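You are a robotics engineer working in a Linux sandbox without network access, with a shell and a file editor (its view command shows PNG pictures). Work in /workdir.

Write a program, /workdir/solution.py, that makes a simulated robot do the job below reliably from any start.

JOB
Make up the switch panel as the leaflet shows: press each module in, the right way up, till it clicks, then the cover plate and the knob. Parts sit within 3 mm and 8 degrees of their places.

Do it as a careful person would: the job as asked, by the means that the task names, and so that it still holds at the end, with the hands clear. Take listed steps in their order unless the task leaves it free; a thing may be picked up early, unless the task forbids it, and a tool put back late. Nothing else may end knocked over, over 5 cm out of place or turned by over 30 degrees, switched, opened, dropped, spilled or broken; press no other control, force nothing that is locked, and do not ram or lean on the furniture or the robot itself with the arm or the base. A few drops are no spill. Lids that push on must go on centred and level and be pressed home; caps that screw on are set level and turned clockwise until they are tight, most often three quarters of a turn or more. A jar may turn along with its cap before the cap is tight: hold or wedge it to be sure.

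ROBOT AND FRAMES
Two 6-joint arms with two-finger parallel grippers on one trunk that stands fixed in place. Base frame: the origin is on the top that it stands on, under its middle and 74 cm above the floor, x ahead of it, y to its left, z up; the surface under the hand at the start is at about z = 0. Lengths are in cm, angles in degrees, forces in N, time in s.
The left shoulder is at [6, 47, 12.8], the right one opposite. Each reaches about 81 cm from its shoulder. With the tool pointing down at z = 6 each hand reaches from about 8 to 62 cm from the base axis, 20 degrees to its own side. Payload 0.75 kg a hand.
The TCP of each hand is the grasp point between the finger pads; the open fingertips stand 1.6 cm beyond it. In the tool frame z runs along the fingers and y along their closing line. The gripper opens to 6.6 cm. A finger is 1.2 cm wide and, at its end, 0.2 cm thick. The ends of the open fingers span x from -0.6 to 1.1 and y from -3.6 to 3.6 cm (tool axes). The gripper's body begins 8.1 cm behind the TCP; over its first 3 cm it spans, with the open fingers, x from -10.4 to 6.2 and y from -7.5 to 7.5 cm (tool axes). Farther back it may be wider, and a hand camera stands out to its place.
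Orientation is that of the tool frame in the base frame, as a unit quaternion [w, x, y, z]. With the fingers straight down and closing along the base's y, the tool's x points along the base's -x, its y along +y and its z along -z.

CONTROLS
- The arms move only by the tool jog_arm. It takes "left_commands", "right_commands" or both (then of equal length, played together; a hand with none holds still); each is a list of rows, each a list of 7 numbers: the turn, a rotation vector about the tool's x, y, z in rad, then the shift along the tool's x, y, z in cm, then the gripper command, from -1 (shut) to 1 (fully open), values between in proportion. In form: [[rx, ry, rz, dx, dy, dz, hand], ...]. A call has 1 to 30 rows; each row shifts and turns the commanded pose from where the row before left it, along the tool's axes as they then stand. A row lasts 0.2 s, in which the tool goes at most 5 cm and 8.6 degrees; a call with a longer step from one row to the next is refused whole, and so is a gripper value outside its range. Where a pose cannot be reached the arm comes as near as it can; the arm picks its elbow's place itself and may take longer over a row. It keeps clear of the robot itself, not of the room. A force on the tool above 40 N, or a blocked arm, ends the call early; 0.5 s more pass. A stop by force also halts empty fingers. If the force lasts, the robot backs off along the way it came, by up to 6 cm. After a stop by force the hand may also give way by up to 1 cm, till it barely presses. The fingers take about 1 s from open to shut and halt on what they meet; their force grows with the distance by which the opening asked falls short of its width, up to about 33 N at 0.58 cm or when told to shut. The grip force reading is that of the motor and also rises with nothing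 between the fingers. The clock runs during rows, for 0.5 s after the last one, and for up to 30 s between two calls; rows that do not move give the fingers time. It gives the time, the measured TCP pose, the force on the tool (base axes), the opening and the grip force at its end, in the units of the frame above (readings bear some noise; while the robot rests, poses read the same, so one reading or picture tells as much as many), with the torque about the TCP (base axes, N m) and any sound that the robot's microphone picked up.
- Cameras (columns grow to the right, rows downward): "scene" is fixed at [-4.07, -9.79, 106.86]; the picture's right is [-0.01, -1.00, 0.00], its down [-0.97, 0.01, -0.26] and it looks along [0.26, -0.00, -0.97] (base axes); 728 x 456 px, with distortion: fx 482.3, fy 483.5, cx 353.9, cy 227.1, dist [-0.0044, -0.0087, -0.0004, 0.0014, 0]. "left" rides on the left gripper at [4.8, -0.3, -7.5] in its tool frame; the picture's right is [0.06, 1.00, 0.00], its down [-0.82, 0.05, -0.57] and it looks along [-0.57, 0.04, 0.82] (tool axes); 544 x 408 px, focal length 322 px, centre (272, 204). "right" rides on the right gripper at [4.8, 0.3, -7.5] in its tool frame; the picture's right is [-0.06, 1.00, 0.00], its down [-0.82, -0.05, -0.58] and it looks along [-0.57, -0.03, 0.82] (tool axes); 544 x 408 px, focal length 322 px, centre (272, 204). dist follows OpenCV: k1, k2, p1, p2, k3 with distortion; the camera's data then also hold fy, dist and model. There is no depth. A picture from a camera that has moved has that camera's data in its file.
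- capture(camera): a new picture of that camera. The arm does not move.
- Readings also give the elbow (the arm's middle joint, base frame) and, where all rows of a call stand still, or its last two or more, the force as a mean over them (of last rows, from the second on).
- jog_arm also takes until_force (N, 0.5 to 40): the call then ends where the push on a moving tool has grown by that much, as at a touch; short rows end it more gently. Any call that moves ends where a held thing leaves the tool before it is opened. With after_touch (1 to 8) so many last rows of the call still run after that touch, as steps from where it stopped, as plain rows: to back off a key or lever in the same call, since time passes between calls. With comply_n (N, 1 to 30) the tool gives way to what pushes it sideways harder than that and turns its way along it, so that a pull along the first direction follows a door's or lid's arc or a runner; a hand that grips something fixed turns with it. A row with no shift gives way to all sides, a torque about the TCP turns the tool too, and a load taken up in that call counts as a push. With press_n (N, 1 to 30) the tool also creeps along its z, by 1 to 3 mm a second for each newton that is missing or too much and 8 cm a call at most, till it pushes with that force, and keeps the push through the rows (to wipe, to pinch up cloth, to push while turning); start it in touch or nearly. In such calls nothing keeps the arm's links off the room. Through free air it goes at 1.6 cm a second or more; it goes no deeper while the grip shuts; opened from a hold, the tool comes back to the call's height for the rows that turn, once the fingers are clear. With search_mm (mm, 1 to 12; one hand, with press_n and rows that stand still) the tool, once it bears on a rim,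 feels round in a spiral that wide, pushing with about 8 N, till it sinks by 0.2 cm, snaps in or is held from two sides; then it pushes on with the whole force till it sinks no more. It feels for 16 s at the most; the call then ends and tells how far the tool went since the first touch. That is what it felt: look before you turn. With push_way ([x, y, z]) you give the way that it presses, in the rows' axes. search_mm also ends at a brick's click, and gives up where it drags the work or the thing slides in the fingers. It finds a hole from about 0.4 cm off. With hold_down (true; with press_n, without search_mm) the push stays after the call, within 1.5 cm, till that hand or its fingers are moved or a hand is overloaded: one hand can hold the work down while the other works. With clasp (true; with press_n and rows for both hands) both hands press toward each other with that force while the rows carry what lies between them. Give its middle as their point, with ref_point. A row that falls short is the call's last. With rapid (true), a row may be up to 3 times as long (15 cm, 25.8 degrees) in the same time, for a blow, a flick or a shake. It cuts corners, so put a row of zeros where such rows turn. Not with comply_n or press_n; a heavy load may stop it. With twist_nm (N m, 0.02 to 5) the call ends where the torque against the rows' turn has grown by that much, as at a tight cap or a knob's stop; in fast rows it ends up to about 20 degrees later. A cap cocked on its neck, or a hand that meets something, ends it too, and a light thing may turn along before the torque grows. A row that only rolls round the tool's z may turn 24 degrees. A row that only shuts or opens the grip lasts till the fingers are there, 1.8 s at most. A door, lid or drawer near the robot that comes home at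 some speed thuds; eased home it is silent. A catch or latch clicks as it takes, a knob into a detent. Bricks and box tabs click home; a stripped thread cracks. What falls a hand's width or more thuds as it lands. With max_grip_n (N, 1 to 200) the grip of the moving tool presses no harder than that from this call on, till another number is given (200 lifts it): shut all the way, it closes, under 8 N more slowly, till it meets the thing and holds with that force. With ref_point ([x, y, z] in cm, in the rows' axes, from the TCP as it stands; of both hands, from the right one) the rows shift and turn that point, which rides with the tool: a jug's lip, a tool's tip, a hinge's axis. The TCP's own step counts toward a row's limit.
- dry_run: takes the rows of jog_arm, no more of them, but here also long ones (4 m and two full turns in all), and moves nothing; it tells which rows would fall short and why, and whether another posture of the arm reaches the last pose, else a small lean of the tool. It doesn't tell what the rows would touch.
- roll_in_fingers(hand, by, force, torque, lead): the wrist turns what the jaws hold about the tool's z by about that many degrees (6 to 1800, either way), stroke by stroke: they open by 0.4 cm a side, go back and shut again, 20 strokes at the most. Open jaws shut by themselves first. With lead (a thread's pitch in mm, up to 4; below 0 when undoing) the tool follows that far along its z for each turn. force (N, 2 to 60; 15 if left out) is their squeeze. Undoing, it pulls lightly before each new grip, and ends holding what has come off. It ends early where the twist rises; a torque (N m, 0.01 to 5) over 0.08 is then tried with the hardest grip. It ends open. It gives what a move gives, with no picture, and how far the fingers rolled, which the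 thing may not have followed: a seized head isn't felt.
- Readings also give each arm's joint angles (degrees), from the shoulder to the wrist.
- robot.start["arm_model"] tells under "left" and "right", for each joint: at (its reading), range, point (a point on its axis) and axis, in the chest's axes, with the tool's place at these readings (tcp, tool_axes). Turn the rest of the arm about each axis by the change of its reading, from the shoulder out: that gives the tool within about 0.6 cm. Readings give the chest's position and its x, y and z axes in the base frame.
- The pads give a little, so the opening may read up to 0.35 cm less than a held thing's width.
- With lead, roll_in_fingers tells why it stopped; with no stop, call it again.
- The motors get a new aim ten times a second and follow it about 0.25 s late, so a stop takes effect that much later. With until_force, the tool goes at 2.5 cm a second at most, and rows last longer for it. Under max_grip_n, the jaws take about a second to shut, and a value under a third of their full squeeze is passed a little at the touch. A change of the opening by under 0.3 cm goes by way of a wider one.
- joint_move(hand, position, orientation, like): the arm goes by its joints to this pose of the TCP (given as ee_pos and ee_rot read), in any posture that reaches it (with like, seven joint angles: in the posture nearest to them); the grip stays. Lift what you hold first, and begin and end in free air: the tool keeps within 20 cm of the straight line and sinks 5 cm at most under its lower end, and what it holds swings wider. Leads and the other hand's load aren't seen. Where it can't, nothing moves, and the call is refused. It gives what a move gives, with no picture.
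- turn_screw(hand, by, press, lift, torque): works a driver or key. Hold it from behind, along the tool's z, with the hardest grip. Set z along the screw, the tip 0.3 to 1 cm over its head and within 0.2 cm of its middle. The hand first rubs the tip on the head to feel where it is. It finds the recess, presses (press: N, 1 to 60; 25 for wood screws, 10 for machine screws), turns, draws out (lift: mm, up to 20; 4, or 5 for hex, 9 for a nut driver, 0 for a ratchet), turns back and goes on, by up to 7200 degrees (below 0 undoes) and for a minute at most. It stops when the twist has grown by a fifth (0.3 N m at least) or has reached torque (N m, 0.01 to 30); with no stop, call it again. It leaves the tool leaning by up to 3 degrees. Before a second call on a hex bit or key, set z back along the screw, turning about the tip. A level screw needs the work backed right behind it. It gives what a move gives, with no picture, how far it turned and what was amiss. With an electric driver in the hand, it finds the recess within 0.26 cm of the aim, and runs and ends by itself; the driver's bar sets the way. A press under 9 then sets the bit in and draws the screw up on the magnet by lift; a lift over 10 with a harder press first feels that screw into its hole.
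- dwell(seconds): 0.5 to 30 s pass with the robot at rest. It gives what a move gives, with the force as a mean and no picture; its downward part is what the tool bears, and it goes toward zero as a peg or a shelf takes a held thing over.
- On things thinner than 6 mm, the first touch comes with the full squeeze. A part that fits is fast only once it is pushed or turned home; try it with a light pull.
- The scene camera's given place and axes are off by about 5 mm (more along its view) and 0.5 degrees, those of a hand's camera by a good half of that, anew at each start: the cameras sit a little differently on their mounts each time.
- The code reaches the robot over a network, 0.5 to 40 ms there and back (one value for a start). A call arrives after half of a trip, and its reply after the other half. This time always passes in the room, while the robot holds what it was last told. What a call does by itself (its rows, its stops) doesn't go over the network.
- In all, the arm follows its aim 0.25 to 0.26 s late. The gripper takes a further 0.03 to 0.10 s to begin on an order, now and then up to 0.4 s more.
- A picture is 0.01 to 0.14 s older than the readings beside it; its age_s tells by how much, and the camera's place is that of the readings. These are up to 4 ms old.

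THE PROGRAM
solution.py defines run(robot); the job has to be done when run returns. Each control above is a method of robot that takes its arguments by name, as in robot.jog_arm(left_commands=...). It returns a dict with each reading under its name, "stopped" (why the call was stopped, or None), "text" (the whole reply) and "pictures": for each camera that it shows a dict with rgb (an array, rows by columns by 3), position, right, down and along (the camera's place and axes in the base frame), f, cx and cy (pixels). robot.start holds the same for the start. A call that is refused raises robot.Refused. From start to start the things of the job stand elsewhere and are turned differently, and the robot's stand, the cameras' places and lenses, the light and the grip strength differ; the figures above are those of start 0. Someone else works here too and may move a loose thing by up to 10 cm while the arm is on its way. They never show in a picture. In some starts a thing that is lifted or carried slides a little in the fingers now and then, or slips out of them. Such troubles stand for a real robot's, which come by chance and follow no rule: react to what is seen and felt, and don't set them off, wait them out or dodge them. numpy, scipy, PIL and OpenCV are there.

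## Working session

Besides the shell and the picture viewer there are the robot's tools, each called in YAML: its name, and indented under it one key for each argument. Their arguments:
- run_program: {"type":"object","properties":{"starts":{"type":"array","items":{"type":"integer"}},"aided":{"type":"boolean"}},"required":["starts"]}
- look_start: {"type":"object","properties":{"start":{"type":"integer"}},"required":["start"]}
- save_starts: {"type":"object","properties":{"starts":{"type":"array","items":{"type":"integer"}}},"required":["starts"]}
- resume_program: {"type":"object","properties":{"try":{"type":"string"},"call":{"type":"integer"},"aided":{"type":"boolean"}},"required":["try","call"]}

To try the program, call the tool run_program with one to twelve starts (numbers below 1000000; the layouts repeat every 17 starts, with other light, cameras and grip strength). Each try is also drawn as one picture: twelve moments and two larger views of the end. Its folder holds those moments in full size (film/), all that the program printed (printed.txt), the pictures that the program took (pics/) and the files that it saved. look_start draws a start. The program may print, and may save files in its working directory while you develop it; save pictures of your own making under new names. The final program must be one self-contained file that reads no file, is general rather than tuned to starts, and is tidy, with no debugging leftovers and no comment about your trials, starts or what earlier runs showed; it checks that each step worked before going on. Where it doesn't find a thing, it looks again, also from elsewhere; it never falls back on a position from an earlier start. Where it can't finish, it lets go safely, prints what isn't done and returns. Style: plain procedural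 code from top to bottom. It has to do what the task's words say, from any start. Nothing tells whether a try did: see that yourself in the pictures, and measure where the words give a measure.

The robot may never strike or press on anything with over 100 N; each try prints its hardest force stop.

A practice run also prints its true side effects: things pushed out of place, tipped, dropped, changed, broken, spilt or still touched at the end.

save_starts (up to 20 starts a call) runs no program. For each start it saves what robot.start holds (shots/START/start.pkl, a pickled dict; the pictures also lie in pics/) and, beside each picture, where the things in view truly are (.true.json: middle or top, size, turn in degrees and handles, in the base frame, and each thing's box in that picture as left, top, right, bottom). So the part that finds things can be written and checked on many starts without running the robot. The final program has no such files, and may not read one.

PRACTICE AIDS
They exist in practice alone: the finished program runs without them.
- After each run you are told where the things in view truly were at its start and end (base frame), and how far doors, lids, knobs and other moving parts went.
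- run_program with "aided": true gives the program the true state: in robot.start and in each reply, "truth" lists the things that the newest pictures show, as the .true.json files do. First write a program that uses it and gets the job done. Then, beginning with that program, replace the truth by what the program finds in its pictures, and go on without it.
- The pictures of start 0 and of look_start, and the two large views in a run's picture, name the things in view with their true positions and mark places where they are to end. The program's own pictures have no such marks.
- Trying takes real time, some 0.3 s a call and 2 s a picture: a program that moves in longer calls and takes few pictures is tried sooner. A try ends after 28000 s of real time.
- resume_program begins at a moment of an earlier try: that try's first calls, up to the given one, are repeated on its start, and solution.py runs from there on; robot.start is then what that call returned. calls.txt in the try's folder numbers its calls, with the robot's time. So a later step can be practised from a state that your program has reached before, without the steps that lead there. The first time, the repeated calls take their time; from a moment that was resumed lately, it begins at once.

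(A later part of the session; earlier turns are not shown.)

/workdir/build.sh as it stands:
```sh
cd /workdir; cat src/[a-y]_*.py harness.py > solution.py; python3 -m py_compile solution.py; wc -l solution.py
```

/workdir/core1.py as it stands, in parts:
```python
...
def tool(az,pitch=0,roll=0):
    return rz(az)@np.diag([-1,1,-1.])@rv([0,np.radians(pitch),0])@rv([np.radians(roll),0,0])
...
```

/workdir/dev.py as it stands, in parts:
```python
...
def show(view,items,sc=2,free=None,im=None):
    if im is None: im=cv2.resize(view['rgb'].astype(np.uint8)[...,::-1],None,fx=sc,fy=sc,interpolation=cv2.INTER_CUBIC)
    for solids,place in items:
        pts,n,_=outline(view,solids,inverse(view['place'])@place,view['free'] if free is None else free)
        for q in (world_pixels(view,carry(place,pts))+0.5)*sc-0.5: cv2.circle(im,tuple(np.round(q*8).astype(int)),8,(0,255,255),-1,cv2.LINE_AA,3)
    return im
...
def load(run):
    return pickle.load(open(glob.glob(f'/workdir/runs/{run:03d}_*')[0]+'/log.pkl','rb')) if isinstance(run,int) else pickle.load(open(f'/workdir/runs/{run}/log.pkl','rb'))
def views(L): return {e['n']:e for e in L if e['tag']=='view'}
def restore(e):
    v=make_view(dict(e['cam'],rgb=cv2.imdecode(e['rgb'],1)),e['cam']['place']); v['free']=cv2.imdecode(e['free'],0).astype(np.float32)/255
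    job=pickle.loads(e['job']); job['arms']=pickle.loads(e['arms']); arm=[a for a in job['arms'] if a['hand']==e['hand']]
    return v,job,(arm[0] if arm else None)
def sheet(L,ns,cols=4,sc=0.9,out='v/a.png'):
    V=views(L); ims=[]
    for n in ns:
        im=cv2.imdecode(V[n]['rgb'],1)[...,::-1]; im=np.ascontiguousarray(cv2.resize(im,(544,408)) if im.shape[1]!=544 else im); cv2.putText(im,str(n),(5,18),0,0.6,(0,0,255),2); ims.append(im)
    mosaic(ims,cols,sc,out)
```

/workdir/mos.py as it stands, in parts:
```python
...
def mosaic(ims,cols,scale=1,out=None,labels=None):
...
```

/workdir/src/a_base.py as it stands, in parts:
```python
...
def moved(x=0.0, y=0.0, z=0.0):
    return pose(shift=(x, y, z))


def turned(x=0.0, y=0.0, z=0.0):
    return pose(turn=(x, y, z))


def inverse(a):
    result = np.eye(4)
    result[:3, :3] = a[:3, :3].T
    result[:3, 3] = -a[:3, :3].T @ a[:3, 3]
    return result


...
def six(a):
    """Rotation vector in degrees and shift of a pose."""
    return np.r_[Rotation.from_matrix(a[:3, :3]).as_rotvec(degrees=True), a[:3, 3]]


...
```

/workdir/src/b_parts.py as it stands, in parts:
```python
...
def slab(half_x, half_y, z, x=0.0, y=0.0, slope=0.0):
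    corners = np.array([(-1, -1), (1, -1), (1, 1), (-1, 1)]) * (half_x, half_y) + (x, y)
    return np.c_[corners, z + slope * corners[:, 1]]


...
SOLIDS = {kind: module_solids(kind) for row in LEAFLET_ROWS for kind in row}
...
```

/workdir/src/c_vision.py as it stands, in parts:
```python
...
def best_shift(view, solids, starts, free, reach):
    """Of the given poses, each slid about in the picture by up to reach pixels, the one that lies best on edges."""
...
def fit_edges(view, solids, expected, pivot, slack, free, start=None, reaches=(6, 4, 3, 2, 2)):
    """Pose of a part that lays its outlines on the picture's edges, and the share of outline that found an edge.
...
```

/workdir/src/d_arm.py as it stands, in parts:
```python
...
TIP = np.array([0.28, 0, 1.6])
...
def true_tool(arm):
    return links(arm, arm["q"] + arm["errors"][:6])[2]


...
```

```bash
cd /workdir && cat src/h_job.py; cat resume.py; cat dev.py; cat mos.py
```

```text
# ---------------------------------------------------------------- handling

ROUGH = np.array([1.5, 1.5, 1.5, 0.12, 0.12, 0.2])


def still_holds(arm):
    """False once the part has left the fingers."""
    if arm["held"] and arm["width"] < arm["held"]["width"] - 0.9:
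        trace("LOST", arm["held"]["kind"], arm["width"], carry(true_tool(arm), TIP))
        arm["held"] = None
    return bool(arm["held"])


def find_again(job, arm, planned):
    """The planned part as the hand's camera now shows it, or None if it isn't there like that."""
    kind, view = planned["kind"], look(arm)
    job["parts"] = [part for part in job["parts"] if part is not planned]
    if kind == "cover":
        start = best_shift(view, SOLIDS[kind], [planned["place"] @ turned(z=z) for z in (-2, 0, 2)], view["free"], 30)
        place, share = fit_edges(view, SOLIDS[kind], planned["place"], planned["place"], (0.3, 0.3, 3, 1, 1, 0.2),
                                 view["free"], start)
        trace("cover seen", share, gap(place, planned["place"]))
        job["parts"] += [dict(planned, place=place)] * (share > 0.5)
    else:
        notice_parts(job, view, arm)
    for part in job["parts"]:
        if part["kind"] == kind and norm(place_of(part) - place_of(planned)) < 2.5:
            turns = {"knob": range(0, 360, 5), "blank": (0, 180), "amber": (0, 180)}.get(kind, (0,))
            part["place"] = min((part["place"] @ turned(z=turn) for turn in turns),
                                key=lambda place: norm(gap(place, planned["place"])[:3]))
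            if norm(gap(part["place"], planned["place"])[:3]) < 15:
                return part
    return None


def pick(job, arm, planned, grip):
    """Take hold of a part. False if it isn't there as planned, or the fingers miss it."""
    kind = planned["kind"]
    take_turn(job, arm)
    arm["opening"] = min(FULL_OPENING, grip["width"] + 1.6)
    part = find_again(job, arm, planned) if travel(job, arm, hover(planned["place"] @ grip["tool"])) else None
    if not part or not glide(arm, moved(z=RISE) @ part["place"] @ grip["tool"], 2.0):
        return False
    job["parts"] = [other for other in job["parts"] if other is not part]
    view = look(arm)
    place, share = fit_edges(view, SOLIDS[kind], part["place"], moved(*place_of(part)),
                             (0.3, 0.3, 0.01 if kind == "knob" else 3, 0.3, 0.3, 0.2), view["free"], reaches=(10, 6, 4, 3, 2))
    trace("near", share, gap(place, part["place"]), six(place))
    if share < 0.45:
        notice_parts(job, view, arm)
        return False
    tool = place @ grip["tool"]
    if not (settle(arm, moved(z=RISE) @ tool, TIP, 2 * ROUGH) and glide(arm, tool, 1.0)
            and settle(arm, tool, TIP, ROUGH * (1, 1, 1, 1, 1, 0.5))):
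        return False
    set_opening(arm, 0)
    trace("width", arm["width"], grip["width"], gap(true_tool(arm), tool))
    if not -0.6 < arm["width"] - grip["width"] < 0.2:
        set_opening(arm, grip["width"] + 1.6)
        return False
    in_hand = inverse(true_tool(arm)) @ place
    in_hand[:3, :3], in_hand[1, 3] = inverse(grip["tool"])[:3, :3], 0
    arm["held"] = {"kind": kind, "place": place, "in_hand": in_hand, "width": grip["width"]}
    return True


def let_go(arm, play):
    set_opening(arm, arm["held"]["width"] + play)
    arm["held"] = None


def put_down(job, arm, place):
    """Stand the held part on the table."""
    held = arm["held"]
    if not travel(job, arm, hover(place @ inverse(held["in_hand"]))):
        return
    see_held(arm, look(arm))
    tool = place @ inverse(held["in_hand"])
    if glide(arm, moved(z=RISE) @ tool, 2.0) and glide(arm, moved(z=0.6) @ tool, 1.0):
        dip(arm, true_tool(arm)[2, 3] - tool[2, 3] + 0.3)
        if still_holds(arm):
            let_go(arm, 1.4)
            job["parts"].append({"kind": held["kind"], "place": place, "range": 0.1, "clear": 1.0})


def sight_target(job, arm, target):
    """Where a pose on the frame lies as the hand's camera now shows it; None if panel or held part don't show."""
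    view = look(arm)
    frame = see_panel(job, arm, view, job["frame"] @ moved(*target[:2, 3])) if see_held(arm, view) else None
    return None if frame is None else frame @ target


def line_up(job, arm, step, target):
    """Hold the part over its target so that the shoulder alone can lower it in. Gives the target as seen, or None."""
    held, goal = arm["held"], None
    for attempt in range(6):
        goal = sight_target(job, arm, target)
        if goal is None:
            return None
        entering = goal @ moved(z=step["entry"]) @ inverse(held["in_hand"])
        over = swung(arm, entering, step["over"] - step["entry"])
        miss = gap(true_tool(arm) @ held["in_hand"], over @ held["in_hand"])
        trace("miss", miss)
        if max(abs(miss) / step["tolerance"]) < 1.4:
            break
        if not in_range(angles(arm, entering), 0) or norm(miss[3:]) > 0.6 and not glide(arm, over, 1.2):
            return None
        if not settle(arm, over, held["in_hand"][:3, 3], step["tolerance"]):
            return None
    return goal


def set_in(job, arm, step, target):
    """Lower the held part into its place and let go of it. Gives that place as seen, or None."""
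    held = arm["held"]
    for attempt in range(4):
        tool = job["frame"] @ target @ moved(z=step["release"]) @ inverse(held["in_hand"])
        goal = line_up(job, arm, step, target) if travel(job, arm, hover(tool)) else None
        if goal is None:
            return None
        dip(arm, (inverse(goal) @ true_tool(arm) @ held["in_hand"])[2, 3] - step["release"] + 0.1)
        goal = sight_target(job, arm, target) if still_holds(arm) else None
        if goal is None:
            return None
        offset = inverse(goal) @ true_tool(arm) @ held["in_hand"]
        trace("lowered", six(offset), arm["reply"][arm["hand"] + "_force"])
        if offset[2, 3] < (step["entry"] + step["release"]) / 2 and norm(offset[:2, 3]) < 0.3:
            let_go(arm, 0.6)
            return goal
    return None


def see_set(job, arm, step, target):
    """How far off its target a part lies in the panel, as a pose, and the target; None if it doesn't show there."""
    view = look(arm)
    frame = see_panel(job, arm, view, job["frame"] @ moved(*target[:2, 3]))
    goal = (job["frame"] if frame is None else frame) @ target
    solids = SOLIDS[step["kind"]][step["kind"] not in ("cover", "knob"):]
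    fits = [fit_edges(view, solids, goal @ moved(z=z), goal, (2, 2, 0.01 if step["kind"] == "knob" else 2, 0.1, 0.1, 0.5), view["free"], reaches=(8, 6, 4, 3, 2))
            for z in np.linspace(0, step["entry"], 5)]
    place, share = max(fits, key=lambda fit: fit[1])
    trace("lies", share, six(inverse(goal) @ place))
    return (inverse(goal) @ place if share > 0.5 else None), goal


def press(arm, spot, forces):
    """Press straight down on a spot with the fingertips, harder and harder till something snaps. True if it did."""
    tool = true_tool(arm)
    tool[:3, 3] += spot + (0, 0, 0.6) - carry(tool, TIP)
    high = moved(z=RISE - 0.6) @ tool
    glide(arm, high, 2.0)
    glide(arm, tool, 1.0)
    settle(arm, tool, TIP, ROUGH * (2, 2, 2, 1, 1, 1.5))
    snapped = False
    for force in forces:
        going = send(arm, [arm["aim"]] * 7, press_n=force, push_way=(-tool[2, :3]).tolist())
        snapped = any(sound in arm["reply"].get("heard", "") for sound in ("snap", "click"))
        trace("press", force, carry(true_tool(arm), TIP) - spot, arm["reply"][arm["hand"] + "_force"])
        if snapped or not going:
            break
    arm["aim"] = arm["q"].copy()
    glide(arm, moved(z=RISE + 1) @ true_tool(arm), 1.5, 0.0)
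    reset_aim(arm)
    return snapped


def press_home(job, arm, step, target):
    """Press a part that has been set in till it is home."""
    glide(arm, moved(z=RISE + 0.5) @ true_tool(arm), 1.5)
    set_opening(arm, 2.0 if step["kind"] == "regulator" else 0)
    snapped = False
    for spot in step["spots"]:
        offset, goal = see_set(job, arm, step, target)
        if offset is None:
            return False
        if snapped and offset[2, 3] < 0.2 and step["kind"] != "cover":
            return True
        snapped = press(arm, carry(goal @ offset, spot), (8, 14, 20, 26, 30))
    offset, goal = see_set(job, arm, step, target)
    return offset is not None and offset[2, 3] < 0.2


def do_step(job, step):
    """Fetch a part of the step's kind, set it in and press it home."""
    kind = step["kind"]
    goals = [job["frame"] @ target @ moved(z=step["clear"]) for target in step["targets"]]
    for attempt in range(16):
        holder = next((arm for arm in job["arms"] if still_holds(arm)), None)
        if not holder and not any(part["kind"] == kind for part in job["parts"]) and not search(job, kind):
            return False
        parts = [holder["held"]] if holder else [part for part in job["parts"] if part["kind"] == kind]
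        cost, arm, grip, end, part = best_plan(job, parts, goals, holder)
        if arm is None:
            trace("NO PLAN", kind, [part["place"][:2, 3] for part in parts])
            return False
        target = next((target for target, goal in zip(step["targets"], goals) if goal is end), None)
        trace("plan", kind, cost, arm["hand"], "held" if holder else part["place"][:2, 3], grip["width"], six(grip["tool"] @ turned(y=180)), end[:3, 3])
        if not holder:
            if not pick(job, arm, part, grip):
                job["failed"].append(part["place"] @ grip["tool"])
                rise(arm)
        elif target is None:
            put_down(job, arm, end)
        elif set_in(job, arm, step, target) is None:
            job["failed"].append(end @ grip["tool"])
        elif press_home(job, arm, step, target):
            return True
    return False


# ---------------------------------------------------------------- the job


def list_steps(job):
    """For each part in turn: its targets on the frame, heights over them, tolerance and spots to press on."""
    steps = []
    for slot in job["slots"]:
        turns = (0, 180) if slot["kind"] in ("blank", "amber") else (0,)
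        top = SOLIDS[slot["kind"]][2 if slot["kind"] in ("plain", "red", "amber") else 1][0][:, 2].max()
        steps.append({"kind": slot["kind"], "slot": slot, "targets": [seat(slot) @ turned(z=turn) for turn in turns],
                      "over": BODY_HEIGHT + 1.6, "entry": BODY_HEIGHT + 0.3, "release": BODY_HEIGHT - 0.8,
                      "clear": BODY_HEIGHT - 0.8,
                      "tolerance": np.array([1.2, 1.2, 1.0, 0.06, 0.06, 0.25]), "spots": [(0, 0, top)] * 3})
    steps.append({"kind": "cover", "targets": [np.eye(4), turned(z=180)], "over": 1.9, "entry": 0.85, "release": 0.5, "clear": 1.5,
                  "tolerance": np.array([0.5, 0.5, 0.2, 0.035, 0.035, 0.2]),
                  "spots": [(x, 0, 0.8) for x in (0, -8, 8)]})
    regulator = next(seat(slot) for slot in job["slots"] if slot["kind"] == "regulator")
    steps.append({"kind": "knob", "targets": [regulator @ pose((0, 0, turn), (0, 0, FACE_HEIGHT)) for turn in range(0, 360, 30)],
                  "over": 1.7, "entry": 1.1, "release": 0.5, "clear": 0.7, "tolerance": np.array([1.2, 1.2, 20, 0.035, 0.035, 0.2]),
                  "spots": [(0, 0, 1.6)] * 3})
    return steps


def begin(robot):
    job = {"robot": robot, "arms": [make_arm(robot, hand) for hand in ("left", "right")], "parts": [], "rests": [],
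           "slots": [dict(slot, home=False) for slot in leaflet_slots()], "cover_home": False, "failed": [],
           "frame": np.eye(4), "frame_in_scene": np.eye(4)}
    for arm in job["arms"]:
        reset_aim(arm)
        start = true_tool(arm)
        near = drawn_in(arm, start, 25, 27)
        follow(arm, sweep(arm, start, near))
        follow(arm, sweep(arm, near, pose((0, 180, 0), shoulder(arm) * (1, 1, 0) + (25, 0, 27))))
    view = look_from_above(job)
    score, frame = match_plate(view, view["free"], FRAME_TOP, frame_weights)
    frame, share = fit_edges(view, SOLIDS["frame"][:1], frame, frame, (0.01, 0.01, 3, 1, 1, 0.01), view["free"], reaches=(4, 3, 2))
    job["frame"] = job["frame_in_scene"] = frame
    job["leaflet"] = find_leaflet(view, view["free"], frame)[1]
    trace("frame", score, share, six(frame))
    for arm in job["arms"]:
        calibrate(job, arm)
        park(job, arm)
        trace("errors", arm["errors"], six(job["frame"]))
    job["leaflet"] = moved(*gap(job["frame"], frame)[3:]) @ job["leaflet"]
    view = look_from_above(job)
    find_cover(job, view)
    notice_parts(job, view)
    trace("parts", [(part["kind"], *part["place"][:2, 3].round().tolist()) for part in job["parts"]])
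    return job


def run(robot):
    job = begin(robot)
    for step in list_steps(job):
        trace("STEP", step["kind"])
        if not do_step(job, step):
            print("Not done:", step["kind"])
            break
        if "slot" in step:
            step["slot"]["home"] = True
        job["cover_home"] |= step["kind"] == "cover"
    for arm in job["arms"]:
        park(job, arm)
import sys,pickle,base64,subprocess
run,n=sys.argv[1],int(sys.argv[2]); subprocess.run(['bash','build.sh'])
e=[e for e in pickle.load(open(f'runs/{run}/log.pkl','rb')) if e['tag']=='view' and e['n']==n][0]
blob=base64.b64encode(pickle.dumps((e['job'],e['arms']))).decode()
open('solution.py','a').write(f'''
import base64
_steps=list_steps
def begin(robot):
    j,a=_pickle.loads(base64.b64decode("{blob}")); job=_pickle.loads(j); job["robot"]=robot; job["arms"]=_pickle.loads(a)
    for arm in job["arms"]: arm["robot"]=robot
    _STATE["job"]=job; _STATE["n"]={n}
    for arm in job["arms"]: send(arm,[arm["aim"]])
    return job
def list_steps(job):
    return [s for s in _steps(job) if not ("slot" in s and s["slot"]["home"] or s["kind"]=="cover" and job["cover_home"])]
'''+(open(sys.argv[3]).read() if len(sys.argv)>3 else ''))
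import pickle, json, time, sys, glob
for f in sorted(glob.glob('/workdir/src/[a-y]_*.py')): exec(compile(open(f).read(),f,'exec'))
from mos import mosaic
np.set_printoptions(precision=2,suppress=True,linewidth=200)
def show(view,items,sc=2,free=None,im=None):
    if im is None: im=cv2.resize(view['rgb'].astype(np.uint8)[...,::-1],None,fx=sc,fy=sc,interpolation=cv2.INTER_CUBIC)
    for solids,place in items:
        pts,n,_=outline(view,solids,inverse(view['place'])@place,view['free'] if free is None else free)
        for q in (world_pixels(view,carry(place,pts))+0.5)*sc-0.5: cv2.circle(im,tuple(np.round(q*8).astype(int)),8,(0,255,255),-1,cv2.LINE_AA,3)
    return im
def trace(*a): print(*[f'{x:.2f}' if isinstance(x,float) else x for x in a])
def load(run):
    return pickle.load(open(glob.glob(f'/workdir/runs/{run:03d}_*')[0]+'/log.pkl','rb')) if isinstance(run,int) else pickle.load(open(f'/workdir/runs/{run}/log.pkl','rb'))
def views(L): return {e['n']:e for e in L if e['tag']=='view'}
def restore(e):
    v=make_view(dict(e['cam'],rgb=cv2.imdecode(e['rgb'],1)),e['cam']['place']); v['free']=cv2.imdecode(e['free'],0).astype(np.float32)/255
    job=pickle.loads(e['job']); job['arms']=pickle.loads(e['arms']); arm=[a for a in job['arms'] if a['hand']==e['hand']]
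    return v,job,(arm[0] if arm else None)
def sheet(L,ns,cols=4,sc=0.9,out='v/a.png'):
    V=views(L); ims=[]
    for n in ns:
        im=cv2.imdecode(V[n]['rgb'],1)[...,::-1]; im=np.ascontiguousarray(cv2.resize(im,(544,408)) if im.shape[1]!=544 else im); cv2.putText(im,str(n),(5,18),0,0.6,(0,0,255),2); ims.append(im)
    mosaic(ims,cols,sc,out)
import sys, cv2, numpy as np
def mosaic(ims,cols,scale=1,out=None,labels=None):
    ims=[cv2.imread(i) if isinstance(i,str) else i for i in ims]
    if scale!=1: ims=[cv2.resize(i,None,fx=scale,fy=scale,interpolation=cv2.INTER_CUBIC if scale>1 else cv2.INTER_AREA) for i in ims]
    h=max(i.shape[0] for i in ims); w=max(i.shape[1] for i in ims)
    rows=(len(ims)+cols-1)//cols
    M=np.zeros((rows*h,cols*w,3),np.uint8)
    for k,i in enumerate(ims):
        r,c=divmod(k,cols); M[r*h:r*h+i.shape[0],c*w:c*w+i.shape[1]]=i
        if labels: cv2.putText(M,str(labels[k]),(c*w+2,r*h+12),cv2.FONT_HERSHEY_SIMPLEX,0.4,(0,255,255),1)
    if out: cv2.imwrite(out,M)
    return M
if __name__=='__main__':
    import os
    mosaic(sys.argv[4:],int(sys.argv[2]),float(sys.argv[3]),sys.argv[1],[os.path.basename(x) for x in sys.argv[4:]])
```

```bash
cd /workdir && cat x1.py; ls runs; cat runs/012*/trace.txt | tail -70; cat shots/3/pics/000_scene.true.json | head -c 3500
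```

```text
def overview(job,arm,target):
    goal=job["frame"]@target; tool=true_tool(arm); tool[:3,3]=0
    tool[:3,3]=goal[:3,3]-24*carry(tool,(-0.35,0,0.94))-carry(tool,arm["mount"][:3,3])
    arm["opening"]=0; travel(job,arm,tool); view=look(arm)
    faces=[s for s in panel_solids(job)[1:]]
    fits=[fit_edges(view,SOLIDS["cover"],goal@moved(z=z),goal,(2,2,2,.3,.3,.5),view["free"],reaches=(8,6,4,3,2)) for z in (0,0.8)]
    place,share=max(fits,key=lambda f:f[1]); free=blocked(view,[carry(place,p) for p,_ in SOLIDS["cover"]],1)
    frame,s2=fit_edges(view,faces,job["frame"],job["frame"],(.3,.3,.5,.3,.3,.2),free,reaches=(6,4,3,2,2))
    trace("overview",share,s2,six(inverse(frame@target)@place)); return frame@target,place
def do_step(job,step,_old=do_step):
    if step["kind"]!="cover": return _old(job,step)
    goals=[job["frame"]@t@moved(z=step["clear"]) for t in step["targets"]]
    cost,arm,grip,end,part=best_plan(job,[p for p in job["parts"] if p["kind"]=="cover"],goals)
    target=[t for t,g in zip(step["targets"],goals) if g is end][0]
    pick(job,arm,part,grip); held=arm["held"]
    travel(job,arm,hover(end@grip["tool"])); goal=line_up(job,arm,step,target)
    trace("tip in cover",carry(inverse(held["in_hand"]),TIP))
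    dip(arm,(inverse(goal)@true_tool(arm)@held["in_hand"])[2,3]-0.3)
    for k in range(2):
        goal=sight_target(job,arm,target); trace("lowered",six(inverse(goal)@true_tool(arm)@held["in_hand"]),arm["reply"][arm["hand"]+"_force"])
        if k==0: dip(arm,0.5)
    let_go(arm,0.5); glide(arm,moved(z=4)@true_tool(arm)); tool=true_tool(arm)
    goal,place=overview(job,arm,target)
    for spot in ((0,0,.8),(-8,0,.8),(8,0,.8)):
        travel(job,arm,raised(tool,13.5)); press(arm,carry(place,spot),(4,8,14,20,26,32)); goal,place=overview(job,arm,target)
    return True
002_start16
003_start0
004_start0
005_start1
006_start0
007_start0
008_start0
009_start0
009_start1
010_start2
010_start3
011_start0
011_start3
012_start3
 593  963.5 panel 0.83 [0.21 0.05 0.01 0.09 0.02 0.02]
 593  963.5 lowered [-0.    1.07  0.13 -0.19 -0.05  0.79] [-2.4, -2.2, 0.9]
 595  965.3 held 0.87 [-0.17  0.03 -0.15 -0.06 -0.02  0.  ]
 595  965.3 panel 0.80 [0.19 0.1  0.06 0.09 0.02 0.02]
 595  965.3 lowered [-0.1   1.06  0.25 -0.24 -0.04  0.77] [-1.2, -0.7, 2.1]
 600  972.0 overview 0.85 0.94 [-0.05  3.73  0.07  0.05 -0.02  0.47]
 604  978.9 press 4 [0.05 0.16 0.24] [-0.8, -1.3, 5.4]
 605  980.8 press 8 [0.06 0.18 0.01] [1.0, 1.2, 8.9]
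 606  982.8 press 14 [0.06 0.23 0.01] [-0.4, -0.6, 15.2]
 607  984.7 press 20 [0.06 0.27 0.01] [-2.3, -5.0, 21.7]
 608  986.6 extra {'heard': 'pop, snap'}
 608  986.6 press 26 [ 0.1   0.45 -0.43] [-3.2, -7.0, 28.5]
 613  993.0 overview 0.69 0.94 [ 0.64 -0.14  0.05  0.02 -0.06 -0.17]
 617 1003.3 extra {'heard': 'snap'}
 618 1004.1 STOPPED jog_arm stopped in row 2 (right hand): the force on the tool passed its limit at 48 N (the readings are from after the stop); the commanded pose is now the measured one
 618 1004.1 extra {'stopped': 'stopped in row 2 (right hand): the force on the tool passed its limit at 48 N (the readings are from after the stop); the commanded pose is now the measured one', 'stops so far': '1, the hardest at 48 N'}
 619 1006.0 extra {'stops so far': '1, the hardest at 48 N'}
 619 1006.0 press 4 [-16.2  -38.81  -5.72] [-1.0, -0.9, 1.4]
 620 1008.0 extra {'stops so far': '1, the hardest at 48 N'}
 620 1008.0 press 8 [-16.21 -38.82  -5.74] [-0.7, -5.0, 10.3]
 621 1009.9 extra {'stops so far': '1, the hardest at 48 N'}
 621 1009.9 press 14 [-16.21 -38.82  -5.74] [-1.1, -6.9, 12.5]
 622 1011.8 extra {'stops so far': '1, the hardest at 48 N'}
 622 1011.8 press 20 [-16.22 -38.82  -5.74] [-1.4, -7.8, 16.6]
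 623 1013.0 STOPPED jog_arm stopped in row 3 (right hand): the force on the tool passed its limit at 40 N (the readings are from after the stop); the commanded pose is now the measured one
 623 1013.0 extra {'stopped': 'stopped in row 3 (right hand): the force on the tool passed its limit at 40 N (the readings are from after the stop); the commanded pose is now the measured one', 'stops so far': '2, the hardest at 48 N'}
 623 1013.0 press 26 [-16.21 -38.82  -5.74] [-0.5, -1.8, 3.9]
 624 1014.9 extra {'stops so far': '2, the hardest at 48 N'}
 625 1015.6 extra {'stops so far': '2, the hardest at 48 N'}
 626 1018.1 extra {'stops so far': '2, the hardest at 48 N'}
 627 1021.5 extra {'stops so far': '2, the hardest at 48 N'}
 628 1021.5 overview 0.78 0.94 [-0.21  0.55 -0.09  0.04  0.01 -0.24]
 629 1025.8 extra {'stops so far': '2, the hardest at 48 N'}
 630 1027.9 extra {'stops so far': '2, the hardest at 48 N'}
 631 1029.8 extra {'stops so far': '2, the hardest at 48 N'}
 632 1031.8 extra {'stops so far': '2, the hardest at 48 N'}
 633 1033.7 extra {'stops so far': '2, the hardest at 48 N'}
 633 1033.7 press 4 [0.18 0.28 0.44] [-1.1, -2.4, 7.7]
 634 1035.6 extra {'stops so far': '2, the hardest at 48 N'}
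 634 1035.6 press 8 [0.19 0.3  0.43] [-0.1, -0.5, 10.5]
 635 1037.6 extra {'stops so far': '2, the hardest at 48 N'}
 635 1037.6 press 14 [0.19 0.3  0.44] [-2.6, -3.2, 15.0]
 636 1039.5 extra {'stops so far': '2, the hardest at 48 N'}
 636 1039.5 press 20 [0.19 0.3  0.44] [-3.8, -7.9, 21.5]
 637 1041.4 extra {'stops so far': '2, the hardest at 48 N'}
 637 1041.4 press 26 [0.19 0.31 0.43] [-5.3, -11.5, 27.3]
 637 1041.4 Traceback (most recent call last):
  File "solution.py", line 1489, in run
    try: _run(_Robot(robot))
         ~~~~^^^^^^^^^^^^^^^
  File "solution.py", line 1445, in run
    if not do_step(job, step):
           ~~~~~~~^^^^^^^^^^^
  File "solution.py", line 1528, in do_step
    travel(job,arm,raised(tool,13.5)); press(arm,carry(place,spot),(4,8,14,20,26,32)); goal,place=overview(job,arm,target)
                                       ~~~~~^^^^^^^^^^^^^^^^^^^^^^^^^^^^^^^^^^^^^^^^^
  File "solution.py", line 1335, in press
    going = send(arm, [arm["aim"]] * 7, press_n=force, push_way=(-tool[2, :3]).tolist())
  File "solution.py", line 623, in send
    take_reading(arm, arm["robot"].jog_arm(**{arm["hand"] + "_commands": rows[first:first + 30]}, **options))
                      ~~~~~~~~~~~~~~~~~~~~^^^^^^^^^^^^^^^^^^^^^^^^^^^^^^^^^^^^^^^^^^^^^^^^^^^^^^^^^^^^^^^^^^
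  File "solution.py", line 1469, in call
    r = getattr(self._r, name)(**k); _STATE["n"] += 1; _STATE["t"] = r.get("time_s", _STATE["t"]); _STATE["last"] = r
           ~~~~~~~~~~~~^^
Refused: 32 is not a number from 1 to 30

{"time_s": 0.0, "things": [{"name": "plain rocker module", "centre": [11.7, 18.4, 1.7], "size": [2.2, 4.5, 3.5], "yaw": 100.0, "tilt": 0, "foot_top_z": [0.0, 3.5], "box": [323, 284, 337, 305]}, {"name": "plain rocker module", "centre": [14.6, -16.4, 1.7], "size": [2.2, 4.5, 3.5], "yaw": 141.0, "tilt": 0, "foot_top_z": [0.0, 3.5], "box": [452, 245, 472, 262]}, {"name": "plain rocker module", "centre": [32.0, 43.6, 1.7], "size": [2.2, 4.5, 3.5], "yaw": -99.0, "tilt": 0, "foot_top_z": [0.0, 3.5], "box": [214, 229, 225, 247]}, {"name": "plain rocker module", "centre": [40.0, 30.2, 1.7], "size": [2.2, 4.5, 3.5], "yaw": -90.0, "tilt": 0, "foot_top_z": [0.0, 3.5], "box": [260, 190, 272, 209]}, {"name": "red-lit rocker module", "centre": [12.6, -4.6, 1.8], "size": [2.2, 4.5, 3.6], "yaw": 33.0, "tilt": 0, "foot_top_z": [0.0, 3.6], "box": [410, 261, 428, 280]}, {"name": "blank module", "centre": [24.0, 37.0, 1.5], "size": [2.2, 4.5, 3.0], "yaw": 117.0, "tilt": 0, "foot_top_z": [0.0, 3.1], "box": [240, 253, 258, 272]}, {"name": "fan regulator module", "centre": [43.7, 22.0, 2.1], "size": [4.4, 4.5, 4.1], "yaw": -87.0, "tilt": 0, "foot_top_z": [0.0, 4.2], "box": [284, 170, 304, 191]}, {"name": "black charger module", "centre": [29.9, 30.4, 1.5], "size": [2.2, 4.5, 3.0], "yaw": -96.0, "tilt": 0, "foot_top_z": [0.0, 3.1], "box": [266, 225, 277, 245]}, {"name": "amber lamp module", "centre": [16.5, -24.9, 1.7], "size": [2.2, 4.5, 3.4], "yaw": -40.0, "tilt": 0, "foot_top_z": [0.0, 3.5], "box": [480, 232, 501, 249]}, {"name": "red-lit rocker module", "centre": [17.2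, 25.0, 1.8], "size": [2.2, 4.5, 3.6], "yaw": -159.0, "tilt": 0, "foot_top_z": [0.0, 3.6], "box": [290, 270, 310, 287]}, {"name": "socket module", "centre": [36.5, 23.1, 1.5], "size": [4.4, 4.5, 3.0], "yaw": -87.0, "tilt": 0, "foot_top_z": [0.0, 3.1], "box": [284, 195, 305, 217]}, {"name": "red-lit rocker module", "centre": [15.5, -31.8, 1.8], "size": [2.2, 4.5, 3.6], "yaw": 44.0, "tilt": 0, "foot_top_z": [0.0, 3.6], "box": [508, 229, 525, 248]}, {"name": "socket module", "centre": [41.1, 39.6, 1.5], "size": [4.4, 4.5, 3.0], "yaw": -136.0, "tilt": 0, "foot_top_z": [0.0, 3.1], "box": [218, 190, 243, 215]}, {"name": "grey regulator knob", "centre": [17.6, 32.3, 0.8], "size": [2.4, 2.4, 1.6], "yaw": -48.0, "tilt": 0, "foot_top_z": [0.0, 1.6], "box": [267, 279, 277, 289]}, {"name": "white cover plate", "centre": [35.1, -25.9, 2.0], "size": [20.8, 15.6, 0.8], "yaw": -100.0, "tilt": 0, "foot_top_z": [1.6, 2.4], "box": [432, 148, 515, 204]}, {"name": "beech plate rest", "centre": [35.1, -25.9, 0.8], "size": [15.2, 16.0, 1.6], "yaw": -100.0, "tilt": 0, "foot_top_z": [0.0, 1.6], "box": [441, 155, 504, 206]}]}
```

View /workdir/start0/pics/000_scene.png

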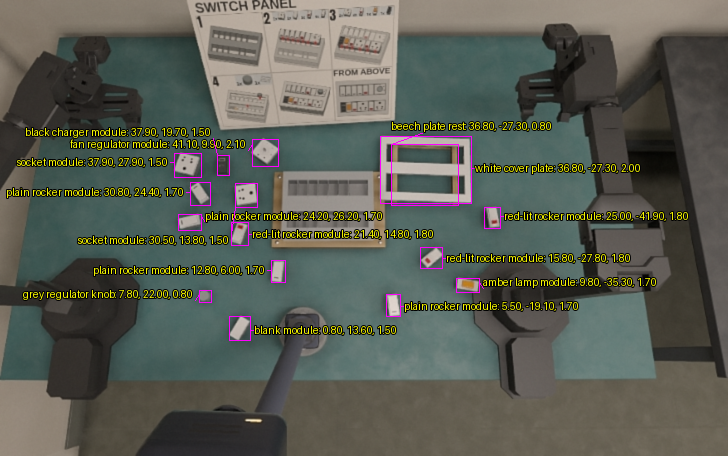

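```bash
cd /workdir && head -30 runs/012*/trace.txt; python3 -c "
from dev import *
L=load('012_start3'); V=views(L); print(list(V))
sheet(L,list(V)[:12],4,0.75)
"
```

```text
 580  946.1 STEP cover
 582  947.2 cover seen 1.00 [-0.01  0.01  0.44  0.1   0.3  -0.27]
 584  949.2 near 1.00 [-0.2   0.08  0.06  0.03  0.07  0.02] [ -0.23  -0.11 -99.86  35.42 -25.66   1.35]
 586  952.6 width 2.57 2.70 [-0.04 -0.05  0.15  0.   -0.06  0.04]
 589  958.6 held 0.89 [ 0.27  0.92  0.11 -0.31  0.02  0.  ]
 589  958.6 panel 0.97 [-0.1   0.28  0.25  0.03  0.04  0.02]
 589  958.6 miss [-1.91 -0.13 -0.69 -0.22 -0.21  4.49]
 591  961.0 held 0.91 [ 0.74 -0.6  -0.25  0.08 -0.    0.08]
 591  961.0 panel 0.67 [0.02 0.01 0.1  0.05 0.03 0.03]
 591  961.0 miss [ 0.44 -0.46  0.13 -0.01 -0.02  0.06]
 591  961.0 tip in cover [ 0.24 -0.    0.39]
 593  963.5 held 0.88 [-0.44 -0.82  0.04 -0.19 -0.01 -0.06]
 593  963.5 panel 0.83 [0.21 0.05 0.01 0.09 0.02 0.02]
 593  963.5 lowered [-0.    1.07  0.13 -0.19 -0.05  0.79] [-2.4, -2.2, 0.9]
 595  965.3 held 0.87 [-0.17  0.03 -0.15 -0.06 -0.02  0.  ]
 595  965.3 panel 0.80 [0.19 0.1  0.06 0.09 0.02 0.02]
 595  965.3 lowered [-0.1   1.06  0.25 -0.24 -0.04  0.77] [-1.2, -0.7, 2.1]
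 600  972.0 overview 0.85 0.94 [-0.05  3.73  0.07  0.05 -0.02  0.47]
 604  978.9 press 4 [0.05 0.16 0.24] [-0.8, -1.3, 5.4]
 605  980.8 press 8 [0.06 0.18 0.01] [1.0, 1.2, 8.9]
 606  982.8 press 14 [0.06 0.23 0.01] [-0.4, -0.6, 15.2]
 607  984.7 press 20 [0.06 0.27 0.01] [-2.3, -5.0, 21.7]
 608  986.6 extra {'heard': 'pop, snap'}
 608  986.6 press 26 [ 0.1   0.45 -0.43] [-3.2, -7.0, 28.5]
 613  993.0 overview 0.69 0.94 [ 0.64 -0.14  0.05  0.02 -0.06 -0.17]
 617 1003.3 extra {'heard': 'snap'}
 618 1004.1 STOPPED jog_arm stopped in row 2 (right hand): the force on the tool passed its limit at 48 N (the readings are from after the stop); the commanded pose is now the measured one
 618 1004.1 extra {'stopped': 'stopped in row 2 (right hand): the force on the tool passed its limit at 48 N (the readings are from after the stop); the commanded pose is now the measured one', 'stops so far': '1, the hardest at 48 N'}
 619 1006.0 extra {'stops so far': '1, the hardest at 48 N'}
 619 1006.0 press 4 [-16.2  -38.81  -5.72] [-1.0, -0.9, 1.4]
[582, 584, 589, 591, 593, 595, 600, 613, 628]
```

View /workdir/v/a.png

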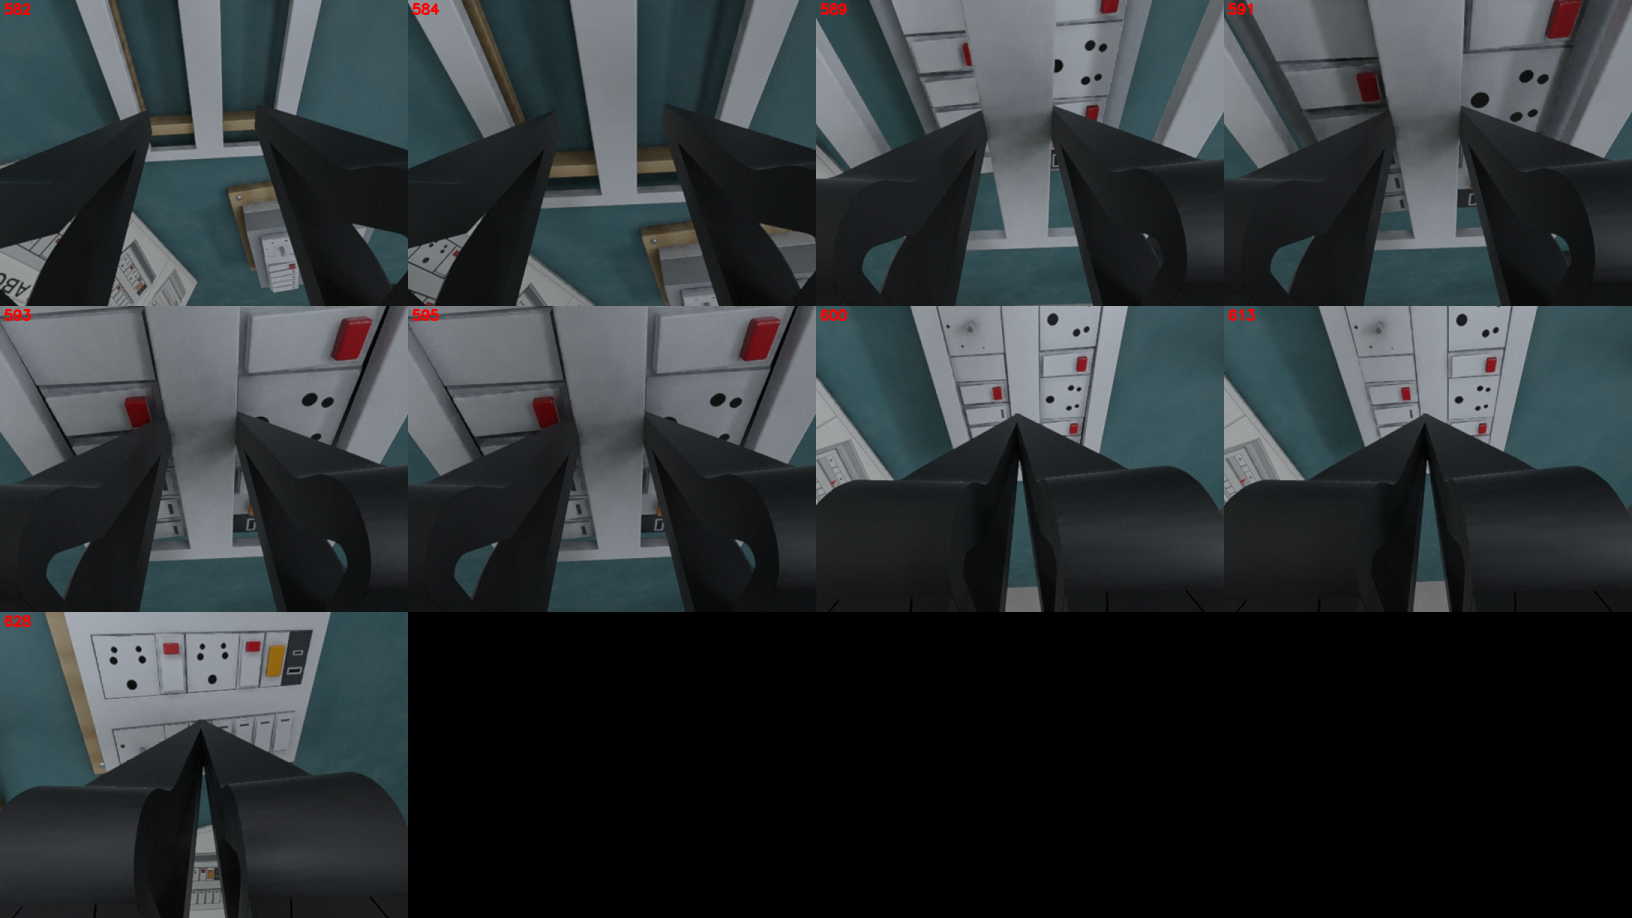

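```bash
cd /workdir && cat > t22.py <<'EOF'
from dev import *
def mk(b,mode):
    bars=[(10.4,1.35,0,0),(10.4,0.925,0,6.875),(10.4,0.925,0,-6.875),(0.675,7.8,9.725,0),(0.675,7.8,-9.725,0)]
    tops=[(slab(a-b,c-b,0.8,x,y),"white") for a,c,x,y in bars]
    if mode=='top': return tops
    bodies=[(np.vstack([slab(a-b,c-b,0,x,y),slab(a-b,c-b,0.8,x,y)]),"grey" if mode=='both' else 'white') for a,c,x,y in bars]
    return bodies+(tops if mode=='both' else [])
for run,ns in (('012_start3',(584,589,591,593,595,600,613,628)),):
  L=load(run); V=views(L)
  for name,S in (('old',SOLIDS['cover']),('body',mk(0.05,'body')),('top',mk(0.05,'top')),('both',mk(0.05,'both')),('both.02',mk(0.02,'both'))):
    print(name); ims=[]
    v,job,arm=restore(V[582]); p=[p for p in job['parts'] if p['kind']=='cover'][0]['place']
    for n in (582,584):
        v,job,arm=restore(V[n]); st=best_shift(v,S,[p],v['free'],30)
        p,s=fit_edges(v,S,p,p,(2,2,3,1,1,1),v['free'],st); print(n,'%.2f'%s,six(turned(z=0)@p)[3:],p[2,:2]*57.3)
    v,job,arm=restore(V[589]); ih=arm['held']['in_hand']
    for n in (589,591,593,595):
        v,job,arm=restore(V[n]); tool=true_tool(arm); pivot=tool@moved(TIP[0],0,1.3)
        pl,s=fit_edges(v,S,tool@ih,pivot,(1,6,1,.4,.15,.2),v['free'],reaches=(8,6,4,3,2,2)); print(n,'%.2f'%s,six(inverse(pivot)@pl@inverse(tool@ih)@pivot))
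        if n in (589,595): ims.append(show(v,[(S,pl)],1))
    for n in (600,613,628):
        v,job,arm=restore(V[n]); g=job['frame']
        pl,s=max([fit_edges(v,S,g@moved(z=z),g,(2,2,2,.3,.3,.5),v['free'],reaches=(8,6,4,3,2)) for z in (0,.8)],key=lambda f:f[1]); print(n,'%.2f'%s,six(inverse(g)@pl))
    if name=='both': mosaic(ims,2,1.5,'v/a.png')
EOF
python3 t22.py
```

```text
old
582 1.00 [ 35.39 -25.73   1.33] [ 0.05 -0.01]
584 0.97 [ 35.45 -25.52   1.34] [ 0.77 -0.05]
589 0.89 [ 0.28  0.91  0.11 -0.29  0.01  0.  ]
591 0.90 [ 1.11  0.12 -0.16 -0.16  0.    0.08]
593 0.89 [ 0.31 -0.57 -0.21 -0.38 -0.01  0.01]
595 0.87 [ 0.36 -0.64 -0.23 -0.41 -0.01  0.01]
600 0.85 [ 0.02  3.8  -0.01  0.01  0.05  0.51]
613 0.69 [ 0.63 -0.02  0.15  0.   -0.   -0.18]
628 0.78 [-0.15  0.74  0.04  0.02  0.07 -0.24]
body
582 1.00 [ 35.37 -25.82   1.48] [-0.06 -0.02]
584 0.95 [ 35.42 -25.66   1.48] [0.69 0.03]
589 0.84 [ 0.11  0.05 -0.03  0.2   0.01 -0.18]
591 0.81 [ 0.69 -0.5  -0.25  0.24 -0.   -0.11]
593 0.94 [ 0.6  -1.41 -0.1   0.09  0.01 -0.16]
595 0.93 [ 0.66 -1.59 -0.12  0.11  0.01 -0.17]
600 0.86 [ 0.1   3.73 -0.01  0.01  0.05  0.66]
613 0.80 [-0.14 -0.07  0.13 -0.    0.03 -0.03]
628 0.75 [ 0.98 -2.33 -0.22 -0.19 -0.04  0.83]
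top
582 1.00 [ 35.36 -25.89   1.45] [-0.44 -0.06]
584 0.98 [ 35.36 -25.98   1.44] [-0.64  0.02]
589 0.88 [-0.05 -1.14  0.11  0.46  0.02 -0.11]
591 0.90 [-0.08 -0.97  0.09  0.41  0.02 -0.11]
593 0.91 [ 0.38 -2.65 -0.03  0.37  0.01 -0.09]
595 0.88 [ 0.41 -2.71  0.    0.35  0.02 -0.1 ]
600 1.00 [0.08 3.81 0.02 0.01 0.04 0.64]
613 0.99 [-0.12  0.19  0.04 -0.    0.04 -0.01]
628 0.99 [-0.04 -0.24 -0.06  0.    0.01 -0.03]
both
582 1.00 [ 35.37 -25.85   1.46] [-0.26 -0.02]
584 0.83 [ 35.37 -25.94   1.45] [-0.47 -0.04]
589 0.76 [ 0.11 -0.05 -0.04  0.25  0.01 -0.19]
591 0.76 [ 0.26 -0.16 -0.06  0.27  0.01 -0.17]
593 0.81 [ 0.62 -1.67 -0.12  0.21  0.01 -0.18]
595 0.82 [ 0.65 -1.89 -0.12  0.25  0.01 -0.18]
600 0.91 [0.11 3.77 0.02 0.01 0.05 0.64]
613 0.87 [-0.17  0.12  0.14 -0.    0.03 -0.  ]
628 0.79 [ 0.13 -0.43 -0.07  0.    0.01  0.01]
both.02
582 0.94 [ 35.36 -25.84   1.45] [-0.05 -0.21]
584 0.78 [ 35.4  -25.76   1.4 ] [ 0.08 -0.03]
589 0.76 [-0.52  0.42  0.16 -0.05  0.01 -0.07]
591 0.76 [ 0.21 -0.09 -0.03  0.    0.    0.01]
593 0.81 [ 0.19 -1.29  0.01 -0.08  0.01 -0.05]
595 0.82 [ 0.27 -1.46  0.01 -0.05  0.01 -0.07]
600 0.93 [ 0.27  3.35 -0.05  0.01  0.04  0.6 ]
613 0.66 [-1.62  0.2   0.26 -0.    0.04  0.08]
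628 0.76 [ 0.43 -1.4  -0.16 -0.05 -0.02  0.09]
```

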